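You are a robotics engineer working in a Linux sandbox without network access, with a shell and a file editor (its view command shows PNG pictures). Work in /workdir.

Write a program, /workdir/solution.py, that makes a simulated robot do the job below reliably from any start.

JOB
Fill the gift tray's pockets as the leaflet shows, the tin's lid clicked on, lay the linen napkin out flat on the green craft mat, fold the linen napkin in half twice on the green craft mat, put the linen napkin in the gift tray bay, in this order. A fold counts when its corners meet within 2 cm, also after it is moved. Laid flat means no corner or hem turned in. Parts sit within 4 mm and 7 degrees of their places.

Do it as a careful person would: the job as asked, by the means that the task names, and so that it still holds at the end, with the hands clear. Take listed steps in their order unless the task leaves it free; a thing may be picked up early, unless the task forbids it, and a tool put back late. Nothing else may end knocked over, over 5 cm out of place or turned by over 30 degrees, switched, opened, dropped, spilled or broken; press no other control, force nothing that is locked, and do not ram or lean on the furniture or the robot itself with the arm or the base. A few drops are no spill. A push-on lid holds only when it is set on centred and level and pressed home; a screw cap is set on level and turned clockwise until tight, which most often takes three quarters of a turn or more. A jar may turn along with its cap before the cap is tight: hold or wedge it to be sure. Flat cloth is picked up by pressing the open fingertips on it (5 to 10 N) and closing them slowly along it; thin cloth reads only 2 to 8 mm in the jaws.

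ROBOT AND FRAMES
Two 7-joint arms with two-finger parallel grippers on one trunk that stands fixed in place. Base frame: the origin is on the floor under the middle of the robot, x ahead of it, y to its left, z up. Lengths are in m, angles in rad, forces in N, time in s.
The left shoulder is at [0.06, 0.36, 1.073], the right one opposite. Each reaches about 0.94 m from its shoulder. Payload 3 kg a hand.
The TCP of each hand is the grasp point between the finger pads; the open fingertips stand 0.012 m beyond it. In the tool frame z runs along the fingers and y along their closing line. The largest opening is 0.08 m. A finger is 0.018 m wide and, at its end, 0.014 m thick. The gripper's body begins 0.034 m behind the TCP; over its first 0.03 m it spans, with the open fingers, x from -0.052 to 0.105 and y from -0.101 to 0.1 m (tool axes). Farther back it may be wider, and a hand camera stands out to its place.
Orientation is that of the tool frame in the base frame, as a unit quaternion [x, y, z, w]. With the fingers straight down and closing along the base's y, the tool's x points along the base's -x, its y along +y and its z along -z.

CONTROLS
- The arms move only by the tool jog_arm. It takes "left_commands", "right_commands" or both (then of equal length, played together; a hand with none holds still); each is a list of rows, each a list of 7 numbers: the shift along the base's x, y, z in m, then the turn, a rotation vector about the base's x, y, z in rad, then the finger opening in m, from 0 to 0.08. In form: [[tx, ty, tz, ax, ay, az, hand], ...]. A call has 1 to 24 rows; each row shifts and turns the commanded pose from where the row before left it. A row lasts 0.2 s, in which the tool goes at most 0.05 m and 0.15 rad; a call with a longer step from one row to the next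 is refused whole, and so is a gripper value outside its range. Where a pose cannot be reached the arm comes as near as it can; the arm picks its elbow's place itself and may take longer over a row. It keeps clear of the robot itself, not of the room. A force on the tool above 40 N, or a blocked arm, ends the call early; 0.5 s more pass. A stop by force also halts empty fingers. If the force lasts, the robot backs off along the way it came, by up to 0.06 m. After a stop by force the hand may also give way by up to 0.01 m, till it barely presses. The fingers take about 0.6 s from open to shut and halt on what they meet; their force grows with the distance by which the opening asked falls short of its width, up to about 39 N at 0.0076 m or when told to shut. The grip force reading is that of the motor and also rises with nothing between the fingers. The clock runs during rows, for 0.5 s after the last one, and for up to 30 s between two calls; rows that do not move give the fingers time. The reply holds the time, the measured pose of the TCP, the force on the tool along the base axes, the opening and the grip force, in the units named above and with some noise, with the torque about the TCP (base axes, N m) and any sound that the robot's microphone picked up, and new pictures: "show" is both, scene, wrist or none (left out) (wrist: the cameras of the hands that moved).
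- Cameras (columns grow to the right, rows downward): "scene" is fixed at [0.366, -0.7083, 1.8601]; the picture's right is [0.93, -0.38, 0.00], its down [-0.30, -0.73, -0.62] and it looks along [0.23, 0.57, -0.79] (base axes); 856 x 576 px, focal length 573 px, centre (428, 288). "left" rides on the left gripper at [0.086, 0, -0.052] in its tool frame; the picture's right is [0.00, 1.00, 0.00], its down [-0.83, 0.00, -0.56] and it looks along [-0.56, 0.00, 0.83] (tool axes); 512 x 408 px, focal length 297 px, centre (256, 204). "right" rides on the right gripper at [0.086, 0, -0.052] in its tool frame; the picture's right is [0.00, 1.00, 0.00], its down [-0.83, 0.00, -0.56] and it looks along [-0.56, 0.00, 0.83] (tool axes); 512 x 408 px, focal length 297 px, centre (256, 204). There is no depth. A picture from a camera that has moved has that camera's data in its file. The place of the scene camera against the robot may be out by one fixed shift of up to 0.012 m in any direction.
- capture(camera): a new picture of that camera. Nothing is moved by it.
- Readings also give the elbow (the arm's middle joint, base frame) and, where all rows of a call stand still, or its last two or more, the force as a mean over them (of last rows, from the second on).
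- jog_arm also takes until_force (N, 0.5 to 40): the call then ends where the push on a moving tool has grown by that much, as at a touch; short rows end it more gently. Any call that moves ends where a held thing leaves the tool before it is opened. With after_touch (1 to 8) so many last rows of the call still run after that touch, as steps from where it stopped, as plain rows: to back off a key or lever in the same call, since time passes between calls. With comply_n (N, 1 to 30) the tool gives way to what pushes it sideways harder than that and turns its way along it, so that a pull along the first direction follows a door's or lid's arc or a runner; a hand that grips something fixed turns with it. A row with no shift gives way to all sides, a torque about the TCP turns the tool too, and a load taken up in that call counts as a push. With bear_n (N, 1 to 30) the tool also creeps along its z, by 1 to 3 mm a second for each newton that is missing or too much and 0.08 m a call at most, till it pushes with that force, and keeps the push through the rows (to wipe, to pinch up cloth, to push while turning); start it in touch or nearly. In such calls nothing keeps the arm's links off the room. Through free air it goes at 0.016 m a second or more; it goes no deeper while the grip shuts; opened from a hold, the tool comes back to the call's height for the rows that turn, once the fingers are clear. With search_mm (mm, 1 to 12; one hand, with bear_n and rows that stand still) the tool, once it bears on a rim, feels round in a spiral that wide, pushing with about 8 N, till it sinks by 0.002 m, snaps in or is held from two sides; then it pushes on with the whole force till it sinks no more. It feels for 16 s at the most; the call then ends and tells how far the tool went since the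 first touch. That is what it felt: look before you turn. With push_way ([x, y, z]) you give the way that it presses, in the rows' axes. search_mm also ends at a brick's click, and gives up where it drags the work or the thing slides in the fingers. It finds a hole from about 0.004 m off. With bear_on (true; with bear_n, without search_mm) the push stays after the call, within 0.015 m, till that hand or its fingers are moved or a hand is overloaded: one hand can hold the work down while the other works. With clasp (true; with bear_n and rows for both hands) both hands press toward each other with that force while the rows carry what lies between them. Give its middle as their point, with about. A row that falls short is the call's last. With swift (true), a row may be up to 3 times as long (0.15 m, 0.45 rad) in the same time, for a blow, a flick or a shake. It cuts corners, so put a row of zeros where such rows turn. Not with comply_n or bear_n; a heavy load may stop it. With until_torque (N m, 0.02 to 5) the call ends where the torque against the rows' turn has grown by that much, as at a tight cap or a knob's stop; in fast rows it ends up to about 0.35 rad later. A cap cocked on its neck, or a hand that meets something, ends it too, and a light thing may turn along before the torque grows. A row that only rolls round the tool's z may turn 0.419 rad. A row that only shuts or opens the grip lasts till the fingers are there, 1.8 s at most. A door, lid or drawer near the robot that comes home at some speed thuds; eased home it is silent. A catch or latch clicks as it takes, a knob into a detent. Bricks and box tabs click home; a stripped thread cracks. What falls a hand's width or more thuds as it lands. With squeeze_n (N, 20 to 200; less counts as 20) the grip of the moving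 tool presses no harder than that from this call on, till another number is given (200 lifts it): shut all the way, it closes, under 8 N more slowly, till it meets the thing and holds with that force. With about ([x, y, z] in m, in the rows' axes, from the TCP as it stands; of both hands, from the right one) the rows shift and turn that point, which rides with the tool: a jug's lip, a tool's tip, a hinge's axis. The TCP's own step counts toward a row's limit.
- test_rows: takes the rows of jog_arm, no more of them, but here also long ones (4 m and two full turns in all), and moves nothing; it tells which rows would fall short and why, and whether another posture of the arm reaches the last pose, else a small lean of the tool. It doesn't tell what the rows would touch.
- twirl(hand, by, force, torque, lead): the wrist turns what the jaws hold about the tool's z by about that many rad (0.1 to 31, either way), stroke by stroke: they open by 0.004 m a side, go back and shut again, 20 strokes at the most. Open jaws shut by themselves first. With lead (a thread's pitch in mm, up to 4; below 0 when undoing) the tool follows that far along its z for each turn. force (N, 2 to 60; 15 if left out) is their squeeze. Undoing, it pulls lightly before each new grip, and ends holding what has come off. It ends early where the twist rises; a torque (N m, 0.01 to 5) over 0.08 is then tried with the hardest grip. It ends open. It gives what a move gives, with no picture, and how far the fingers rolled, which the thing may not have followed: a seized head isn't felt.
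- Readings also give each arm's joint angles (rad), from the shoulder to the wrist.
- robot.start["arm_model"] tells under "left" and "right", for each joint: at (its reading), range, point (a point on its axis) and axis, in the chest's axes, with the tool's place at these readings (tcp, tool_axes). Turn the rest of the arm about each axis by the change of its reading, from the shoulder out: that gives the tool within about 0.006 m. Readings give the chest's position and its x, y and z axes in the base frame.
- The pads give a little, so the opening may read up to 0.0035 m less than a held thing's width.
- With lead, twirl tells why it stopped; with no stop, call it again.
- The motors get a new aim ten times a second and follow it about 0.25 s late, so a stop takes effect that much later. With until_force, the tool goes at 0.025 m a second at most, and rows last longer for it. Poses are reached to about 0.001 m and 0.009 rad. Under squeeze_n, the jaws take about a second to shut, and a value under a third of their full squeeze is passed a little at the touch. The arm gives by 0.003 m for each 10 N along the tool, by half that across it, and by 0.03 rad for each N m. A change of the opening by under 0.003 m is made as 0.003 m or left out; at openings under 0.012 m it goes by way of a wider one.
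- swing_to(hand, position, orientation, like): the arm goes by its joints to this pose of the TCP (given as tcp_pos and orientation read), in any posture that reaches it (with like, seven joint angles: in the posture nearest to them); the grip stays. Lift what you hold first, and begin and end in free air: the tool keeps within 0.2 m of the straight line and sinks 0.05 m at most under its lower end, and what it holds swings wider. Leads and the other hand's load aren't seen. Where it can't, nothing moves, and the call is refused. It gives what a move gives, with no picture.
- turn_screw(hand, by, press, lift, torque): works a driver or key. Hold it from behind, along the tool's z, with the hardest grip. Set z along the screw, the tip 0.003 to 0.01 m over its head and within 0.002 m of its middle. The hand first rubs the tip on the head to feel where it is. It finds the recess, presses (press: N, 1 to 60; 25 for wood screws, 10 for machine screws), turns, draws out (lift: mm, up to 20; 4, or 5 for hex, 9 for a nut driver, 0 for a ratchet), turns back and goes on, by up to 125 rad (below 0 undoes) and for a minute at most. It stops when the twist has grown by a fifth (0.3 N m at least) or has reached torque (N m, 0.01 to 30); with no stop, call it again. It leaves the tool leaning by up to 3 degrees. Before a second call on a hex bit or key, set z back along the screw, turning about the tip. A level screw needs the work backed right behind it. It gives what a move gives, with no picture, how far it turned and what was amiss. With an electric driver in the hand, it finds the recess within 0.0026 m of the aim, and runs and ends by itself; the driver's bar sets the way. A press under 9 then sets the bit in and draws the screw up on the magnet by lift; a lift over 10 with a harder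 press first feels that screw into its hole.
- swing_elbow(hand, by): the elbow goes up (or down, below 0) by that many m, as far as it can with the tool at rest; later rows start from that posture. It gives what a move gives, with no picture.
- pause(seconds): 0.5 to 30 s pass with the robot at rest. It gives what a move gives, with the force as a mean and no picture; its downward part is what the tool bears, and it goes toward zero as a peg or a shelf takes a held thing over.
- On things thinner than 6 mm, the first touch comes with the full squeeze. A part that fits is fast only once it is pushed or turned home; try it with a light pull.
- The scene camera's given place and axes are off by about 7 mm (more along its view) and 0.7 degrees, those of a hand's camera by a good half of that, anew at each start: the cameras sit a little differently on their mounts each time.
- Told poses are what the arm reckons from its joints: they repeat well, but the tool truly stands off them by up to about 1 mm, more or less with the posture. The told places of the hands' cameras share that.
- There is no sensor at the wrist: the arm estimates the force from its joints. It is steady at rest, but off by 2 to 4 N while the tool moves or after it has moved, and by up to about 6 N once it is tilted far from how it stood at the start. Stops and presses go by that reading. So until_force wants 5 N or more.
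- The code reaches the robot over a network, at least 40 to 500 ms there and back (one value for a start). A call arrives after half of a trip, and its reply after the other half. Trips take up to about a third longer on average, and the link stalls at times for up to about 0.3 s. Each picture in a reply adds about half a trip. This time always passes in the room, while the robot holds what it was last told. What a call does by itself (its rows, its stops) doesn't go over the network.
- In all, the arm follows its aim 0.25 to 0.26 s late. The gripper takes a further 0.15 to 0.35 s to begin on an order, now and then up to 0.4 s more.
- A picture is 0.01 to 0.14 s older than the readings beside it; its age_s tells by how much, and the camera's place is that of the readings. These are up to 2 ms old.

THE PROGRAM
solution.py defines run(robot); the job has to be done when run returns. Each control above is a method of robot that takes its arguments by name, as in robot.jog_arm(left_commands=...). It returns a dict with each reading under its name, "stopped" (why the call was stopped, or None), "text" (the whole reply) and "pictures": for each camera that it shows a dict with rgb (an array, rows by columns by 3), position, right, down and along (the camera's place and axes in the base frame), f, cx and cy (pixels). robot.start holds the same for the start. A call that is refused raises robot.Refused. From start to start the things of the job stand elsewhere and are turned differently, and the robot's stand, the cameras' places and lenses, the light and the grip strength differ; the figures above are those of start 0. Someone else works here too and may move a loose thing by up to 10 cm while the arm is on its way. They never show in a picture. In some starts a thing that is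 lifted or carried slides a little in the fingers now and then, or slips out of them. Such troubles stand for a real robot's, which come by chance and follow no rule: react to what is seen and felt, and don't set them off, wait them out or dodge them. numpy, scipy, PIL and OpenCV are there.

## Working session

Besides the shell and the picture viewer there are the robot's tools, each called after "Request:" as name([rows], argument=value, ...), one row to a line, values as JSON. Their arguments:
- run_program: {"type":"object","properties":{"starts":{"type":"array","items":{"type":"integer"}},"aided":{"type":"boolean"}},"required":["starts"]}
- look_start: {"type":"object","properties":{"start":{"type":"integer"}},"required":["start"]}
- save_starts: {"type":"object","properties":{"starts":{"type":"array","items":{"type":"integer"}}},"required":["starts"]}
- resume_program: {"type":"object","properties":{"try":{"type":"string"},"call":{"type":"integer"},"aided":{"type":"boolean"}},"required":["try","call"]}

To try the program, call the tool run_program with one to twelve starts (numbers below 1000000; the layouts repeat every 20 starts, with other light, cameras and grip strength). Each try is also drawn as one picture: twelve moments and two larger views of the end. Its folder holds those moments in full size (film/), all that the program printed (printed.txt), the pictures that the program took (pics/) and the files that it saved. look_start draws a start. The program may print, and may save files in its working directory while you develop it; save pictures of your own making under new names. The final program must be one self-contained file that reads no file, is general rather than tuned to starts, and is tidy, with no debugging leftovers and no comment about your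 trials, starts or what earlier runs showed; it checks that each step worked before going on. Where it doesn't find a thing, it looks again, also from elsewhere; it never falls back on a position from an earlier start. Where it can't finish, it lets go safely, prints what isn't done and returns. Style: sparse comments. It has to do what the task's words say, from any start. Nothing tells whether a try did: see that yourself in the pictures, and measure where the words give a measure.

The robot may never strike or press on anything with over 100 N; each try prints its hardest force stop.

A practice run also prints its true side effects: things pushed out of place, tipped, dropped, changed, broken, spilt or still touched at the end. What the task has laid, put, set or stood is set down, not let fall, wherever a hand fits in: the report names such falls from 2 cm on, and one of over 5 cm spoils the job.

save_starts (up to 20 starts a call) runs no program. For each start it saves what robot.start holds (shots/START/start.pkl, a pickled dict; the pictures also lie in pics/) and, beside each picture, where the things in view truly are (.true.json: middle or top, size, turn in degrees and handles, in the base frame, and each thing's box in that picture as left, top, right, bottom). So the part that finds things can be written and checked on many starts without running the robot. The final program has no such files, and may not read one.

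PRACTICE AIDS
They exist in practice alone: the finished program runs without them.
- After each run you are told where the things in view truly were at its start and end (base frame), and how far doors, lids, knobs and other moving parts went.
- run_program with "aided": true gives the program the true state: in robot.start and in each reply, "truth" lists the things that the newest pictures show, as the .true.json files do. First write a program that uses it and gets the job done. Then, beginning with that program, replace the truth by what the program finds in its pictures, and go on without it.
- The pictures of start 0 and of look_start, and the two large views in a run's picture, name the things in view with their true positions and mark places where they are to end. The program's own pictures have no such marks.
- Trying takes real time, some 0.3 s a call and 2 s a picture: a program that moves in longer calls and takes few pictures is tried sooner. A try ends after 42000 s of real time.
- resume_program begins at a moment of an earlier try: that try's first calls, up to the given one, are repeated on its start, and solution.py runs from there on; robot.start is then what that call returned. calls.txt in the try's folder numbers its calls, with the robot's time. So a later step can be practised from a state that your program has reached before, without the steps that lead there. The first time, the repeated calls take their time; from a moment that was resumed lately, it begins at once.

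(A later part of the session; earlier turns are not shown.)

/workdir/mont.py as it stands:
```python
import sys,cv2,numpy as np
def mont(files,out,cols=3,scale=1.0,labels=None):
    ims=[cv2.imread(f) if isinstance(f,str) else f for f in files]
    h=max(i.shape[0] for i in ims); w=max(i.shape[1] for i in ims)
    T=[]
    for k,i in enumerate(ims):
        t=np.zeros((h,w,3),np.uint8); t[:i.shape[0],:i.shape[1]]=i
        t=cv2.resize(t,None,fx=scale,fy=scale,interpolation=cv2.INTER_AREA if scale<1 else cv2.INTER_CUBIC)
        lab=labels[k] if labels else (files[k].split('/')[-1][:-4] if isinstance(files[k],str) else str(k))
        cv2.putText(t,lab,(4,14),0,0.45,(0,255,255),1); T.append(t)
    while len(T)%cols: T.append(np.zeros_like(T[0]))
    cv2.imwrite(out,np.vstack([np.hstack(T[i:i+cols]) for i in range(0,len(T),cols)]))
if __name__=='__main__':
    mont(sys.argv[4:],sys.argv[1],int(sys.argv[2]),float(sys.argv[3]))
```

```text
   nap [[0.732, 0.038, 0.745], [0.84, 0.094, 0.741], [0.839, 0.115, 0.75], [0.679, 0.201, 0.756]] open 0.22 top 0.808 {}

start 8: the program ran to its end; ended at 26 s after 21 calls; force stops 0; side effects: none; picture: runs/004_start8/film.png
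truly, at the start (base frame, m): votive cup middle [0.778, -0.318, 0.757], turned 174.0 degrees; candle tin middle [0.584, -0.365, 0.76], turned -40.0 degrees; sealed scent vial middle [0.519, -0.469, 0.771], turned 91.0 degrees; matchbox middle [0.461, -0.464, 0.758], turned -105.0 degrees; votive candle middle [0.711, -0.451, 0.765], turned -81.0 degrees; tin lid middle [0.48, -0.34, 0.746], turned 174.0 degrees; linen napkin middle [0.776, -0.065, 0.762], its own corners [[0.731, -0.162, 0.745], [0.84, -0.106, 0.741], [0.839, -0.085, 0.75], [0.679, 0.0, 0.756]], 22% lying open; green craft mat top [0.685, 0.35, 0.742], turned -90.0 degrees; gift tray bay top [0.565, -0.093, 0.745], turned -90.0 degrees; wooden gift tray middle [0.565, -0.13, 0.754], turned -90.0 degrees; gift set leaflet middle [0.925, -0.302, 0.883], turned -90.0 degrees; blue flower glass middle [0.665, -0.625, 0.77], turned -90.0 degrees; blue flower glass middle [0.755, -0.625, 0.77], turned -90.0 degrees
truly, at the end (base frame, m): votive cup middle [0.778, -0.318, 0.757], turned 174.0 degrees; candle tin middle [0.584, -0.365, 0.76], turned -40.0 degrees; sealed scent vial middle [0.519, -0.469, 0.771], turned 91.0 degrees; matchbox middle [0.461, -0.464, 0.758], turned -105.0 degrees; votive candle middle [0.711, -0.451, 0.765], turned -81.0 degrees; tin lid middle [0.48, -0.34, 0.746], turned 174.0 degrees; linen napkin middle [0.776, -0.065, 0.762], its own corners [[0.731, -0.162, 0.745], [0.84, -0.106, 0.741], [0.839, -0.085, 0.75], [0.679, 0.0, 0.756]], 22% lying open; green craft mat top [0.685, 0.35, 0.742], turned -90.0 degrees; blue flower glass middle [0.665, -0.625, 0.77], turned -90.0 degrees; blue flower glass middle [0.635, -0.71, 0.77], turned -90.0 degrees; blue flower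 glass middle [0.755, -0.625, 0.77], turned -90.0 degrees; wooden gift tray middle [0.565, -0.13, 0.754], turned -90.0 degrees; blue flower glass middle [0.725, -0.705, 0.77], turned -90.0 degrees; blue flower glass middle [0.815, -0.705, 0.77], turned -90.0 degrees; gift set leaflet middle [0.925, -0.302, 0.883], turned -90.0 degrees
layout 8
t2.1 w6 l [0.45, 0.4505, 1.0997] F[0.4, 0.1, 0.4] g0.08 0.1N r [0.5284, -0.2193, 1.1922] F[0.2, 1.1, -0.8] g0.08 0.0N 
   nap [[0.731, -0.162, 0.745], [0.84, -0.106, 0.741], [0.839, -0.085, 0.75], [0.679, 0.0, 0.756]] open 0.22 top 0.808 {}
   nap [[0.731, -0.162, 0.745], [0.84, -0.106, 0.741], [0.839, -0.085, 0.75], [0.679, 0.0, 0.756]] open 0.22 top 0.808 {}
t4.9 w14 r [0.6278, -0.2389, 0.9091] F[0.0, 1.1, -0.7] g0.08 0.1N 
   nap [[0.731, -0.162, 0.745], [0.84, -0.106, 0.741], [0.839, -0.085, 0.75], [0.679, 0.0, 0.756]] open 0.22 top 0.808 {}
t8.1 w21 r [0.5748, -0.2124, 0.866] F[0.9, -0.4, -1.1] g0.08 0.0N 
   nap [[0.731, -0.162, 0.745], [0.84, -0.106, 0.741], [0.839, -0.085, 0.75], [0.679, 0.0, 0.756]] open 0.22 top 0.808 {}
t12.8 w35 r [0.5927, -0.2554, 0.8659] F[0.5, -0.3, -0.2] g0.08 0.0N 
   nap [[0.731, -0.162, 0.745], [0.84, -0.106, 0.741], [0.839, -0.085, 0.75], [0.679, 0.0, 0.756]] open 0.22 top 0.808 {}
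t15.6 w41 r [0.7778, -0.3176, 0.859] F[0.5, 1.3, -1.4] g0.08 0.1N 
   nap [[0.731, -0.162, 0.745], [0.84, -0.106, 0.741], [0.839, -0.085, 0.75], [0.679, 0.0, 0.756]] open 0.22 top 0.808 {}
t18.0 w47 r [0.5841, -0.366, 0.8599] F[1.0, 0.9, -0.9] g0.08 0.1N 
   nap [[0.731, -0.162, 0.745], [0.84, -0.106, 0.741], [0.839, -0.085, 0.75], [0.679, 0.0, 0.756]] open 0.22 top 0.808 {}
t19.6 w52 r [0.4796, -0.3397, 0.8599] F[-0.1, 1.0, 0.0] g0.08 0.1N 
   nap [[0.731, -0.162, 0.745], [0.84, -0.106, 0.741], [0.839, -0.085, 0.75], [0.679, 0.0, 0.756]] open 0.22 top 0.808 {}
t21.9 w58 r [0.7123, -0.452, 0.8603] F[0.4, 1.8, -0.1] g0.08 0.0N 
   nap [[0.731, -0.162, 0.745], [0.84, -0.106, 0.741], [0.839, -0.085, 0.75], [0.679, 0.0, 0.756]] open 0.22 top 0.808 {}
t24.3 w62 r [0.4598, -0.4634, 0.8606] F[0.3, 1.5, 0.9] g0.08 0.0N 
   nap [[0.731, -0.162, 0.745], [0.84, -0.106, 0.741], [0.839, -0.085, 0.75], [0.679, 0.0, 0.756]] open 0.22 top 0.808 {}
t25.8 w66 r [0.5201, -0.4686, 0.8596] F[1.9, 1.4, 0.3] g0.08 0.0N 
   nap [[0.731, -0.162, 0.745], [0.84, -0.106, 0.741], [0.839, -0.085, 0.75], [0.679, 0.0, 0.756]] open 0.22 top 0.808 {}

start 10: the program crashed; ended at 0 s after 1 calls; force stops 0; side effects: none; picture: runs/004_start10/film.png
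truly, at the start (base frame, m): votive cup middle [0.674, -0.354, 0.757], turned -152.0 degrees; candle tin middle [0.466, -0.235, 0.76], turned 153.0 degrees; sealed scent vial middle [0.683, -0.142, 0.771], turned 180.0 degrees; matchbox middle [0.672, -0.209, 0.758], turned 166.0 degrees; votive candle middle [0.471, -0.322, 0.765], turned 105.0 degrees; tin lid middle [0.365, -0.192, 0.746], turned -157.0 degrees; linen napkin middle [0.676, 0.085, 0.762], its own corners [[0.632, -0.012, 0.745], [0.74, 0.044, 0.741], [0.739, 0.065, 0.75], [0.579, 0.15, 0.756]], 22% lying open; green craft mat top [0.585, 0.5, 0.742], turned -90.0 degrees; gift tray bay top [0.465, 0.057, 0.745], turned -90.0 degrees; wooden gift tray middle [0.465, 0.02, 0.754], turned -90.0 degrees; gift set leaflet middle [0.823, -0.152, 0.883], turned -89.0 degrees; blue flower glass middle [0.565, -0.475, 0.77], turned -90.0 degrees; blue flower glass middle [0.655, -0.475, 0.77], turned -90.0 degrees
truly, at the end (base frame, m): votive cup middle [0.674, -0.354, 0.757], turned -152.0 degrees; candle tin middle [0.466, -0.235, 0.76], turned 153.0 degrees; sealed scent vial middle [0.683, -0.142, 0.771], turned 180.0 degrees; matchbox middle [0.672, -0.209, 0.758], turned 166.0 degrees; votive candle middle [0.471, -0.322, 0.765], turned 105.0 degrees; tin lid middle [0.365, -0.192, 0.746], turned -157.0 degrees; linen napkin middle [0.676, 0.085, 0.762], its own corners [[0.632, -0.012, 0.745], [0.74, 0.044, 0.741], [0.739, 0.065, 0.75], [0.579, 0.15, 0.756]], 22% lying open; green craft mat top [0.585, 0.5, 0.742], turned -90.0 degrees; gift tray bay top [0.465, 0.057, 0.745], turned -90.0 degrees; wooden gift tray middle [0.465, 0.02, 0.754], turned -90.0 degrees; gift set leaflet middle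 [0.823, -0.152, 0.883], turned -89.0 degrees; blue flower glass middle [0.565, -0.475, 0.77], turned -90.0 degrees; blue flower glass middle [0.655, -0.475, 0.77], turned -90.0 degrees
layout 10
Traceback (most recent call last):
  File "solution.py", line 110, in run
    else: survey(b,T)
          ~~~~~~^^^^^
  File "solution.py", line 66, in survey
    b.path([{'left':([0.45,0.45,1.1],ori(0,20)),'right':(cam_pose([0.48,-0.22,1.28],ori(0,30)),ori(0,30))}]); b.cap('right'); b.cap('left')
    ~~~~~~^^^^^^^^^^^^^^^^^^^^^^^^^^^^^^^^^^^^^^^^^^^^^^^^^^^^^^^^^^^^^^^^^^^^^^^^^^^^^^^^^^^^^^^^^^^^^^^^^^
  File "solution.py", line 36, in path
    rep=s.rows(rows,**kw)
  File "solution.py", line 21, in rows
    rep=s.upd(s.r.jog_arm(**{h+'_commands':[list(map(float,r)) for r in v[i:i+24]] for h,v in rows.items()},**kw))
              ~~~~~~~~~~~^^^^^^^^^^^^^^^^^^^^^^^^^^^^^^^^^^^^^^^^^^^^^^^^^^^^^^^^^^^^^^^^^^^^^^^^^^^^^^^^^^^^^^^^
Refused: 0.0802 is not a number from 0 to 0.08

start 13: the program ran to its end; ended at 26 s after 21 calls; force stops 0; side effects: none; picture: runs/004_start13/film.png
truly, at the start (base frame, m): votive cup middle [0.565, -0.218, 0.757], turned -53.0 degrees; candle tin middle [0.458, -0.227, 0.76], turned 63.0 degrees; sealed scent vial middle [0.587, -0.102, 0.771], turned 136.0 degrees; matchbox middle [0.332, -0.257, 0.758], turned 76.0 degrees; votive candle middle [0.576, 0.0, 0.765], turned -36.0 degrees; tin lid middle [0.366, -0.16, 0.746], turned -17.0 degrees; linen napkin middle [0.626, 0.135, 0.762], its own corners [[0.582, 0.038, 0.745], [0.69, 0.094, 0.741], [0.689, 0.115, 0.75], [0.529, 0.2, 0.756]], 22% lying open; green craft mat top [0.535, 0.55, 0.742], turned -90.0 degrees; gift tray bay top [0.415, 0.107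, 0.745], turned -90.0 degrees; gift set leaflet middle [0.776, -0.11, 0.883], turned -90.0 degrees; blue flower glass middle [0.605, -0.425, 0.77], turned -90.0 degrees; wooden gift tray middle [0.415, 0.07, 0.754], turned -90.0 degrees; blue flower glass middle [0.515, -0.425, 0.77], turned -90.0 degrees; blue flower glass middle [0.575, -0.505, 0.77], turned -90.0 degrees
truly, at the end (base frame, m): votive cup middle [0.565, -0.218, 0.757], turned -53.0 degrees; candle tin middle [0.458, -0.227, 0.76], turned 63.0 degrees; sealed scent vial middle [0.587, -0.102, 0.771], turned 136.0 degrees; matchbox middle [0.332, -0.257, 0.758], turned 76.0 degrees; votive candle middle [0.576, 0.0, 0.765], turned -36.0 degrees; tin lid middle [0.366, -0.16, 0.746], turned -17.0 degrees; linen napkin middle [0.626, 0.135, 0.762], its own corners [[0.582, 0.038, 0.745], [0.69, 0.094, 0.741], [0.689, 0.115, 0.75], [0.529, 0.2, 0.756]], 22% lying open; green craft mat top [0.535, 0.55, 0.742], turned -90.0 degrees; gift tray bay top [0.415, 0.107, 0.745], turned -90.0 degrees; gift set leaflet middle [0.776, -0.11, 0.883], turned -90.0 degrees; wooden gift tray middle [0.415, 0.07, 0.754], turned -90.0 degrees; blue flower glass middle [0.515, -0.425, 0.77], turned -90.0 degrees; blue flower glass middle [0.665, -0.505, 0.77], turned -90.0 degrees; blue flower glass middle [0.485, -0.51, 0.77], turned -90.0 degrees
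layout 13
t1.8 w4 l [0.4502, 0.4497, 1.0994] F[-0.4, -0.7, -0.9] g0.08 0.0N r [0.529, -0.2202, 1.1919] F[1.0, 0.3, -1.4] g0.08 0.1N 
   nap [[0.582, 0.038, 0.745], [0.69, 0.094, 0.741], [0.689, 0.115, 0.75], [0.529, 0.2, 0.756]] open 0.22 top 0.808 {}
   nap [[0.582, 0.038, 0.745], [0.69, 0.094, 0.741], [0.689, 0.115, 0.75], [0.529, 0.2, 0.756]] open 0.22 top 0.808 {}
t4.6 w12 r [0.4763, -0.0376, 0.9084] F[-0.3, 0.7, -0.2] g0.08 0.1N 
   nap [[0.582, 0.038, 0.745], [0.69, 0.094, 0.741], [0.689, 0.115, 0.75], [0.529, 0.2, 0.756]] open 0.22 top 0.808 {}
t7.7 w19 r [0.4243, -0.0138, 0.8673] F[0.8, -1.0, -0.9] g0.08 0.0N 
   nap [[0.582, 0.038, 0.745], [0.69, 0.094, 0.741], [0.689, 0.115, 0.75], [0.529, 0.2, 0.756]] open 0.22 top 0.808 {}
t12.2 w33 r [0.4432, -0.0576, 0.8668] F[-3.1, -0.1, -0.9] g0.08 0.0N 
   nap [[0.582, 0.038, 0.745], [0.69, 0.094, 0.741], [0.689, 0.115, 0.75], [0.529, 0.2, 0.756]] open 0.22 top 0.808 {}
t14.9 w42 r [0.5644, -0.2174, 0.8596] F[-1.8, -0.4, 0.0] g0.08 0.0N 
   nap [[0.582, 0.038, 0.745], [0.69, 0.094, 0.741], [0.689, 0.115, 0.75], [0.529, 0.2, 0.756]] open 0.22 top 0.808 {}
t16.4 w47 r [0.4578, -0.2268, 0.8601] F[-1.0, -1.0, -0.7] g0.08 0.1N 
   nap [[0.582, 0.038, 0.745], [0.69, 0.094, 0.741], [0.689, 0.115, 0.75], [0.529, 0.2, 0.756]] open 0.22 top 0.808 {}
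t18.0 w51 r [0.3654, -0.1592, 0.8603] F[-0.5, -0.3, 0.3] g0.08 0.0N 
   nap [[0.582, 0.038, 0.745], [0.69, 0.094, 0.741], [0.689, 0.115, 0.75], [0.529, 0.2, 0.756]] open 0.22 top 0.808 {}
t20.1 w55 r [0.5765, -0.0009, 0.8596] F[-0.9, -0.9, 0.0] g0.08 0.1N 
   nap [[0.582, 0.038, 0.745], [0.69, 0.094, 0.741], [0.689, 0.115, 0.75], [0.529, 0.2, 0.756]] open 0.22 top 0.808 {}
t23.6 w63 r [0.3321, -0.2572, 0.8605] F[-0.4, 0.7, 0.3] g0.08 0.1N 
   nap [[0.582, 0.038, 0.745], [0.69, 0.094, 0.741], [0.689, 0.115, 0.75], [0.529, 0.2, 0.756]] open 0.22 top 0.808 {}
t26.1 w68 r [0.5867, -0.1013, 0.8586] F[0.6, -0.9, -0.1] g0.08 0.0N 
   nap [[0.582, 0.038, 0.745], [0.69, 0.094, 0.741], [0.689, 0.115, 0.75], [0.529, 0.2, 0.756]] open 0.22 top 0.808 {}

start 15: the program ran to its end; ended at 29 s after 21 calls; force stops 0; side effects: none; picture: runs/004_start15/film.png
truly, at the start (base frame, m): votive cup middle [0.466, -0.45, 0.757], turned 9.0 degrees; candle tin middle [0.503, -0.354, 0.76], turned -104.0 degrees; sealed scent vial middle [0.683, -0.47, 0.771], turned -79.0 degrees; matchbox middle [0.768, -0.427, 0.758], turned -46.0 degrees; votive candle middle [0.673, -0.346, 0.765], turned 93.0 degrees; tin lid middle [0.59, -0.479, 0.746], turned 149.0 degrees; linen napkin middle [0.776, -0.065, 0.762], its own corners [[0.731, -0.162, 0.745], [0.84, -0.106, 0.741], [0.839, -0.085, 0.75], [0.679, 0.0, 0.756]], 22% lying open; green craft mat top [0.685, 0.35, 0.742], turned -90.0 degrees; gift tray bay top [0.565, -0.093, 0.745], turned -90.0 degrees; wooden gift tray middle [0.565, -0.13, 0.754], turned -90.0 degrees
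truly, at the end (base frame, m): votive cup middle [0.466, -0.45, 0.757], turned 9.0 degrees; candle tin middle [0.503, -0.354, 0.76], turned -104.0 degrees; sealed scent vial middle [0.683, -0.47, 0.771], turned -79.0 degrees; matchbox middle [0.768, -0.427, 0.758], turned -46.0 degrees; votive candle middle [0.673, -0.346, 0.765], turned 93.0 degrees; tin lid middle [0.59, -0.479, 0.746], turned 149.0 degrees; linen napkin middle [0.776, -0.065, 0.762], its own corners [[0.731, -0.162, 0.745], [0.84, -0.106, 0.741], [0.839, -0.085, 0.75], [0.679, 0.0, 0.756]], 22% lying open; green craft mat top [0.685, 0.35, 0.742], turned -90.0 degrees; gift tray bay top [0.565, -0.093, 0.745], turned -90.0 degrees; blue flower glass middle [0.665, -0.625, 0.77], turned -90.0 degrees; blue flower glass middle [0.755, -0.625, 0.77], turned -90.0 degrees; blue flower glass middle [0.725, -0.705, 0.77], turned -90.0 degrees; blue flower glass middle [0.635, -0.71, 0.77], turned -90.0 degrees; gift set leaflet middle [0.926, -0.31, 0.883], turned -90.0 degrees; blue flower glass middle [0.815, -0.705, 0.77], turned -90.0 degrees; wooden gift tray middle [0.565, -0.13, 0.754], turned -90.0 degrees
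layout 15
t2.2 w6 l [0.4494, 0.4503, 1.1005] F[0.4, 0.5, -2.0] g0.08 0.0N r [0.5278, -0.2204, 1.1917] F[-0.9, 0.0, 0.3] g0.08 0.2N 
   nap [[0.731, -0.162, 0.745], [0.84, -0.106, 0.741], [0.839, -0.085, 0.75], [0.679, 0.0, 0.756]] open 0.22 top 0.808 {}
   nap [[0.731, -0.162, 0.745], [0.84, -0.106, 0.741], [0.839, -0.085, 0.75], [0.679, 0.0, 0.756]] open 0.22 top 0.808 {}
t5.7 w19 r [0.6282, -0.2373, 0.9087] F[-0.3, -2.2, 0.3] g0.08 0.0N 
   nap [[0.731, -0.162, 0.745], [0.84, -0.106, 0.741], [0.839, -0.085, 0.75], [0.679, 0.0, 0.756]] open 0.22 top 0.808 {}
t9.5 w31 r [0.5742, -0.213, 0.8673] F[0.6, 0.3, -0.6] g0.08 0.1N 
   nap [[0.731, -0.162, 0.745], [0.84, -0.106, 0.741], [0.839, -0.085, 0.75], [0.679, 0.0, 0.756]] open 0.22 top 0.808 {}
t14.6 w44 r [0.5915, -0.2565, 0.8668] F[-0.1, -0.9, 1.6] g0.08 0.0N 
   nap [[0.731, -0.162, 0.745], [0.84, -0.106, 0.741], [0.839, -0.085, 0.75], [0.679, 0.0, 0.756]] open 0.22 top 0.808 {}
t17.8 w52 r [0.4665, -0.4502, 0.8603] F[-0.3, 2.2, -0.7] g0.08 0.0N 
   nap [[0.731, -0.162, 0.745], [0.84, -0.106, 0.741], [0.839, -0.085, 0.75], [0.679, 0.0, 0.756]] open 0.22 top 0.808 {}
t19.9 w57 r [0.5033, -0.3531, 0.8592] F[-1.8, -0.5, 0.7] g0.08 0.0N 
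   nap [[0.731, -0.162, 0.745], [0.84, -0.106, 0.741], [0.839, -0.085, 0.75], [0.679, 0.0, 0.756]] open 0.22 top 0.808 {}
t22.2 w63 r [0.5903, -0.4797, 0.8603] F[-1.1, -0.4, -1.0] g0.08 0.1N 
   nap [[0.731, -0.162, 0.745], [0.84, -0.106, 0.741], [0.839, -0.085, 0.75], [0.679, 0.0, 0.756]] open 0.22 top 0.808 {}
t24.3 w69 r [0.6733, -0.3466, 0.8604] F[-0.1, 0.5, -0.1] g0.08 0.0N 
   nap [[0.731, -0.162, 0.745], [0.84, -0.106, 0.741], [0.839, -0.085, 0.75], [0.679, 0.0, 0.756]] open 0.22 top 0.808 {}
t26.5 w74 r [0.7684, -0.4262, 0.8599] F[-0.9, 0.8, 0.4] g0.08 0.0N 
   nap [[0.731, -0.162, 0.745], [0.84, -0.106, 0.741], [0.839, -0.085, 0.75], [0.679, 0.0, 0.756]] open 0.22 top 0.808 {}
t28.5 w80 r [0.6819, -0.4704, 0.8596] F[-0.7, 0.3, -0.7] g0.08 0.1N 
   nap [[0.731, -0.162, 0.745], [0.84, -0.106, 0.741], [0.839, -0.085, 0.75], [0.679, 0.0, 0.756]] open 0.22 top 0.808 {}
```

```bash
cd /workdir; ls runs/004_start2/pics/*.png | tr '\n' ' ' | sed 's#runs/004_start2/pics/##g'; head -12 runs/004_start2/printed.txt | cut -c1-220; python3 mont.py v/a.png 4 0.8 $(ls runs/004_start2/pics/*_{right,left}.png | grep -v 000_ | sort -t/ -k4); python3 mont.py v/b.png 3 0.66 $(ls runs/004_start{2,6,1}/pics/*_scene.png | grep -v 000_ | awk 'NR%4!=1')
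```

```text
000_left.png 000_right.png 000_scene.png 003_left.png 006_left.png 008_left.png 011_right.png 013_right.png 016_right.png 019_left.png 020_right.png 021_scene.png 023_left.png 024_scene.png 027_scene.png 028_left.png 030_left.png 031_scene.png layout 2
   nap [[0.582, -0.212, 0.745], [0.69, -0.156, 0.741], [0.689, -0.135, 0.75], [0.529, -0.049, 0.756]] open 0.22 top 0.808 {}
t1.2 w3 r [0.4816, -0.4126, 0.9803] F[-1.2, 1.3, 1.0] g0.08 0.1N 
t4.6 w20 l [0.5515, -0.0497, 0.7537] F[0.4, 0.2, 4.6] g0.0502 0.2N 
   nap [[0.59, -0.216, 0.745], [0.69, -0.156, 0.741], [0.689, -0.135, 0.751], [0.529, -0.052, 0.759]] open 0.22 top 0.804 {}
t11.9 w82 l [0.5519, -0.0498, 0.7539] F[-0.3, -0.4, 4.5] g0.0038 3.9N 
   nap [[0.594, -0.215, 0.743], [0.689, -0.157, 0.741], [0.687, -0.135, 0.752], [0.537, -0.035, 0.744]] open 0.22 top 0.801 {}
t14.8 w108 l [0.5279, 0.032, 0.8332] F[-0.1, -0.4, 0.4] g0.0019 33.9N 
   nap [[0.59, -0.205, 0.768], [0.682, -0.145, 0.741], [0.673, -0.125, 0.752], [0.534, 0.051, 0.825]] open 0.29 top 0.848 {}
t17.6 w128 r [0.5823, -0.2116, 0.8609] F[-1.9, -0.9, 1.0] g0.08 0.0N 
   nap [[0.59, -0.205, 0.768], [0.682, -0.145, 0.741], [0.672, -0.125, 0.752], [0.534, 0.051, 0.825]] open 0.29 top 0.848 {}
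   nap [[0.59, -0.205, 0.768], [0.682, -0.145, 0.741], [0.672, -0.125, 0.752], [0.534, 0.051, 0.825]] open 0.29 top 0.848 {}
```

View /workdir/v/a.png

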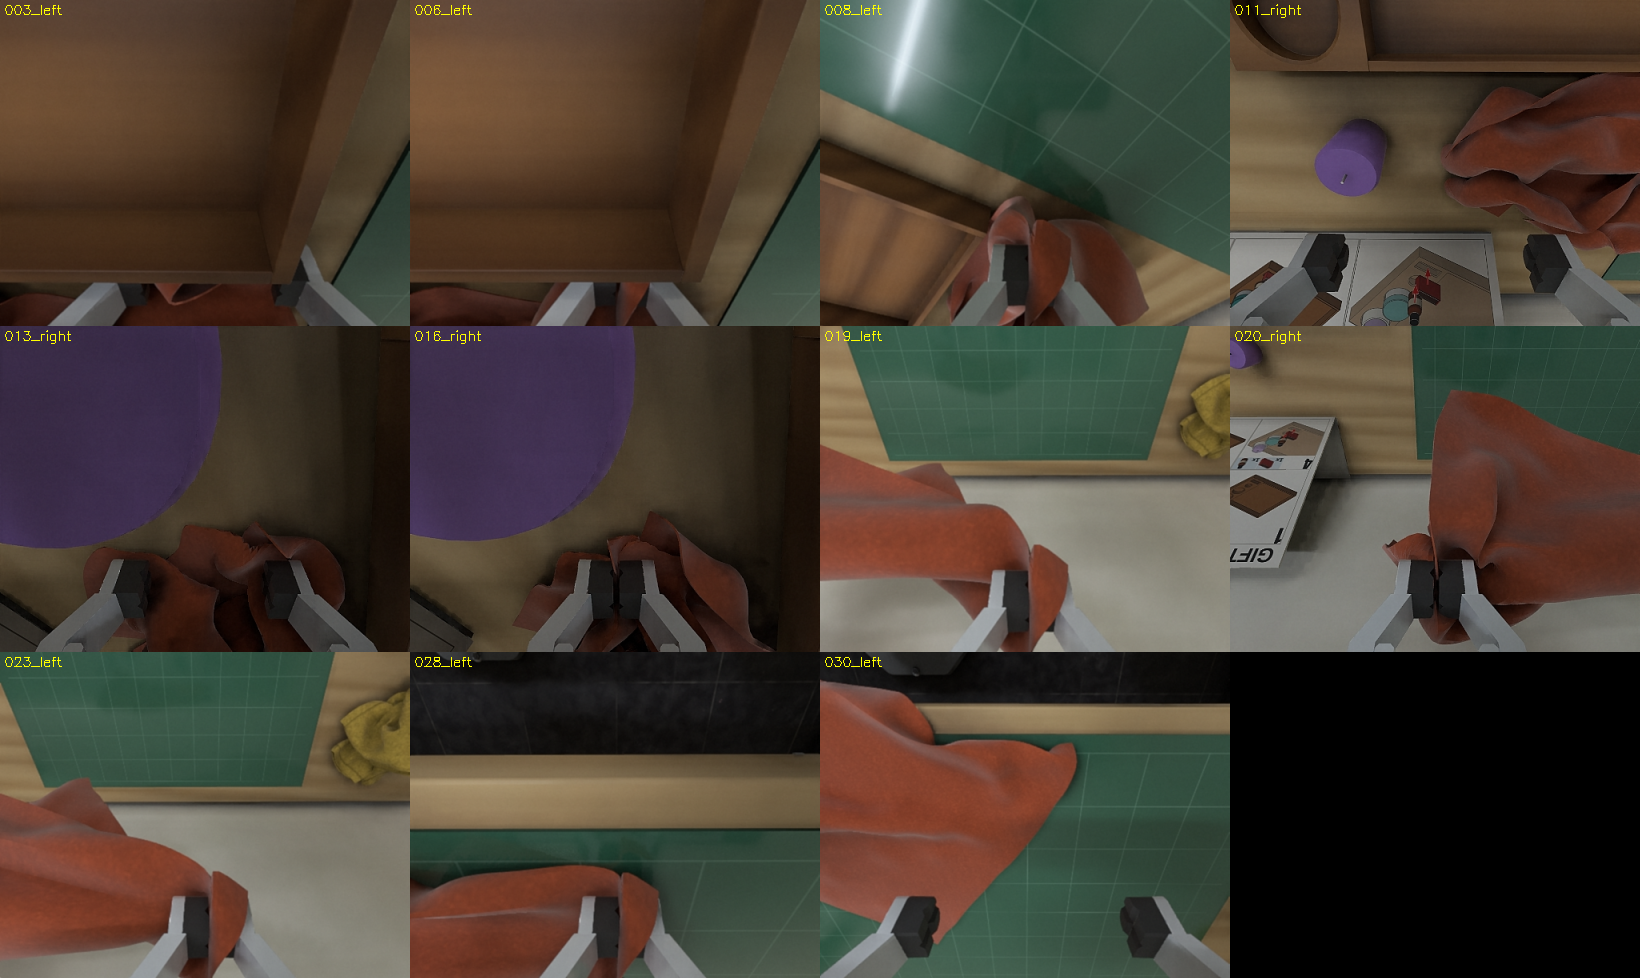

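View /workdir/v/b.png

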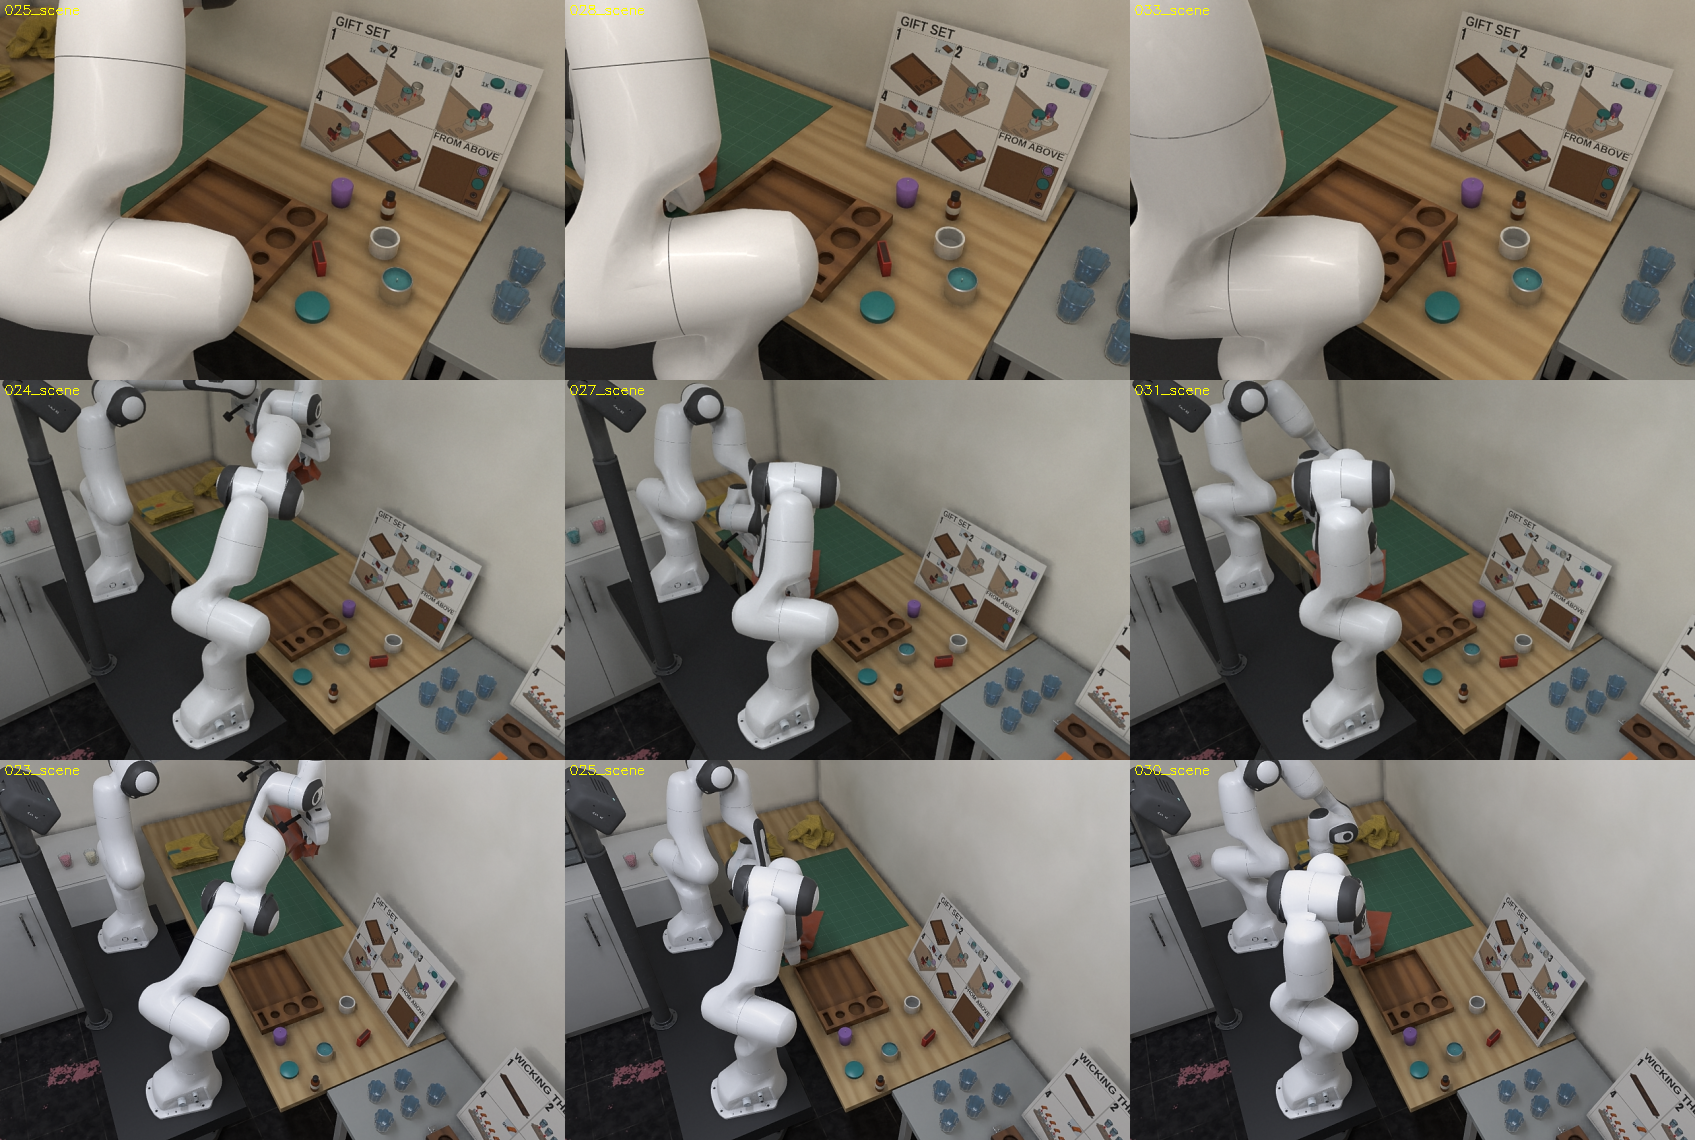

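```bash
cd /workdir; python3 mont.py v/a.png 4 0.85 $(ls runs/004_start3/pics/*_{right,left}.png | grep -v 000_| sort -t/ -k4) runs/004_start0/pics/002_right.png
```

```text
(no output)
```

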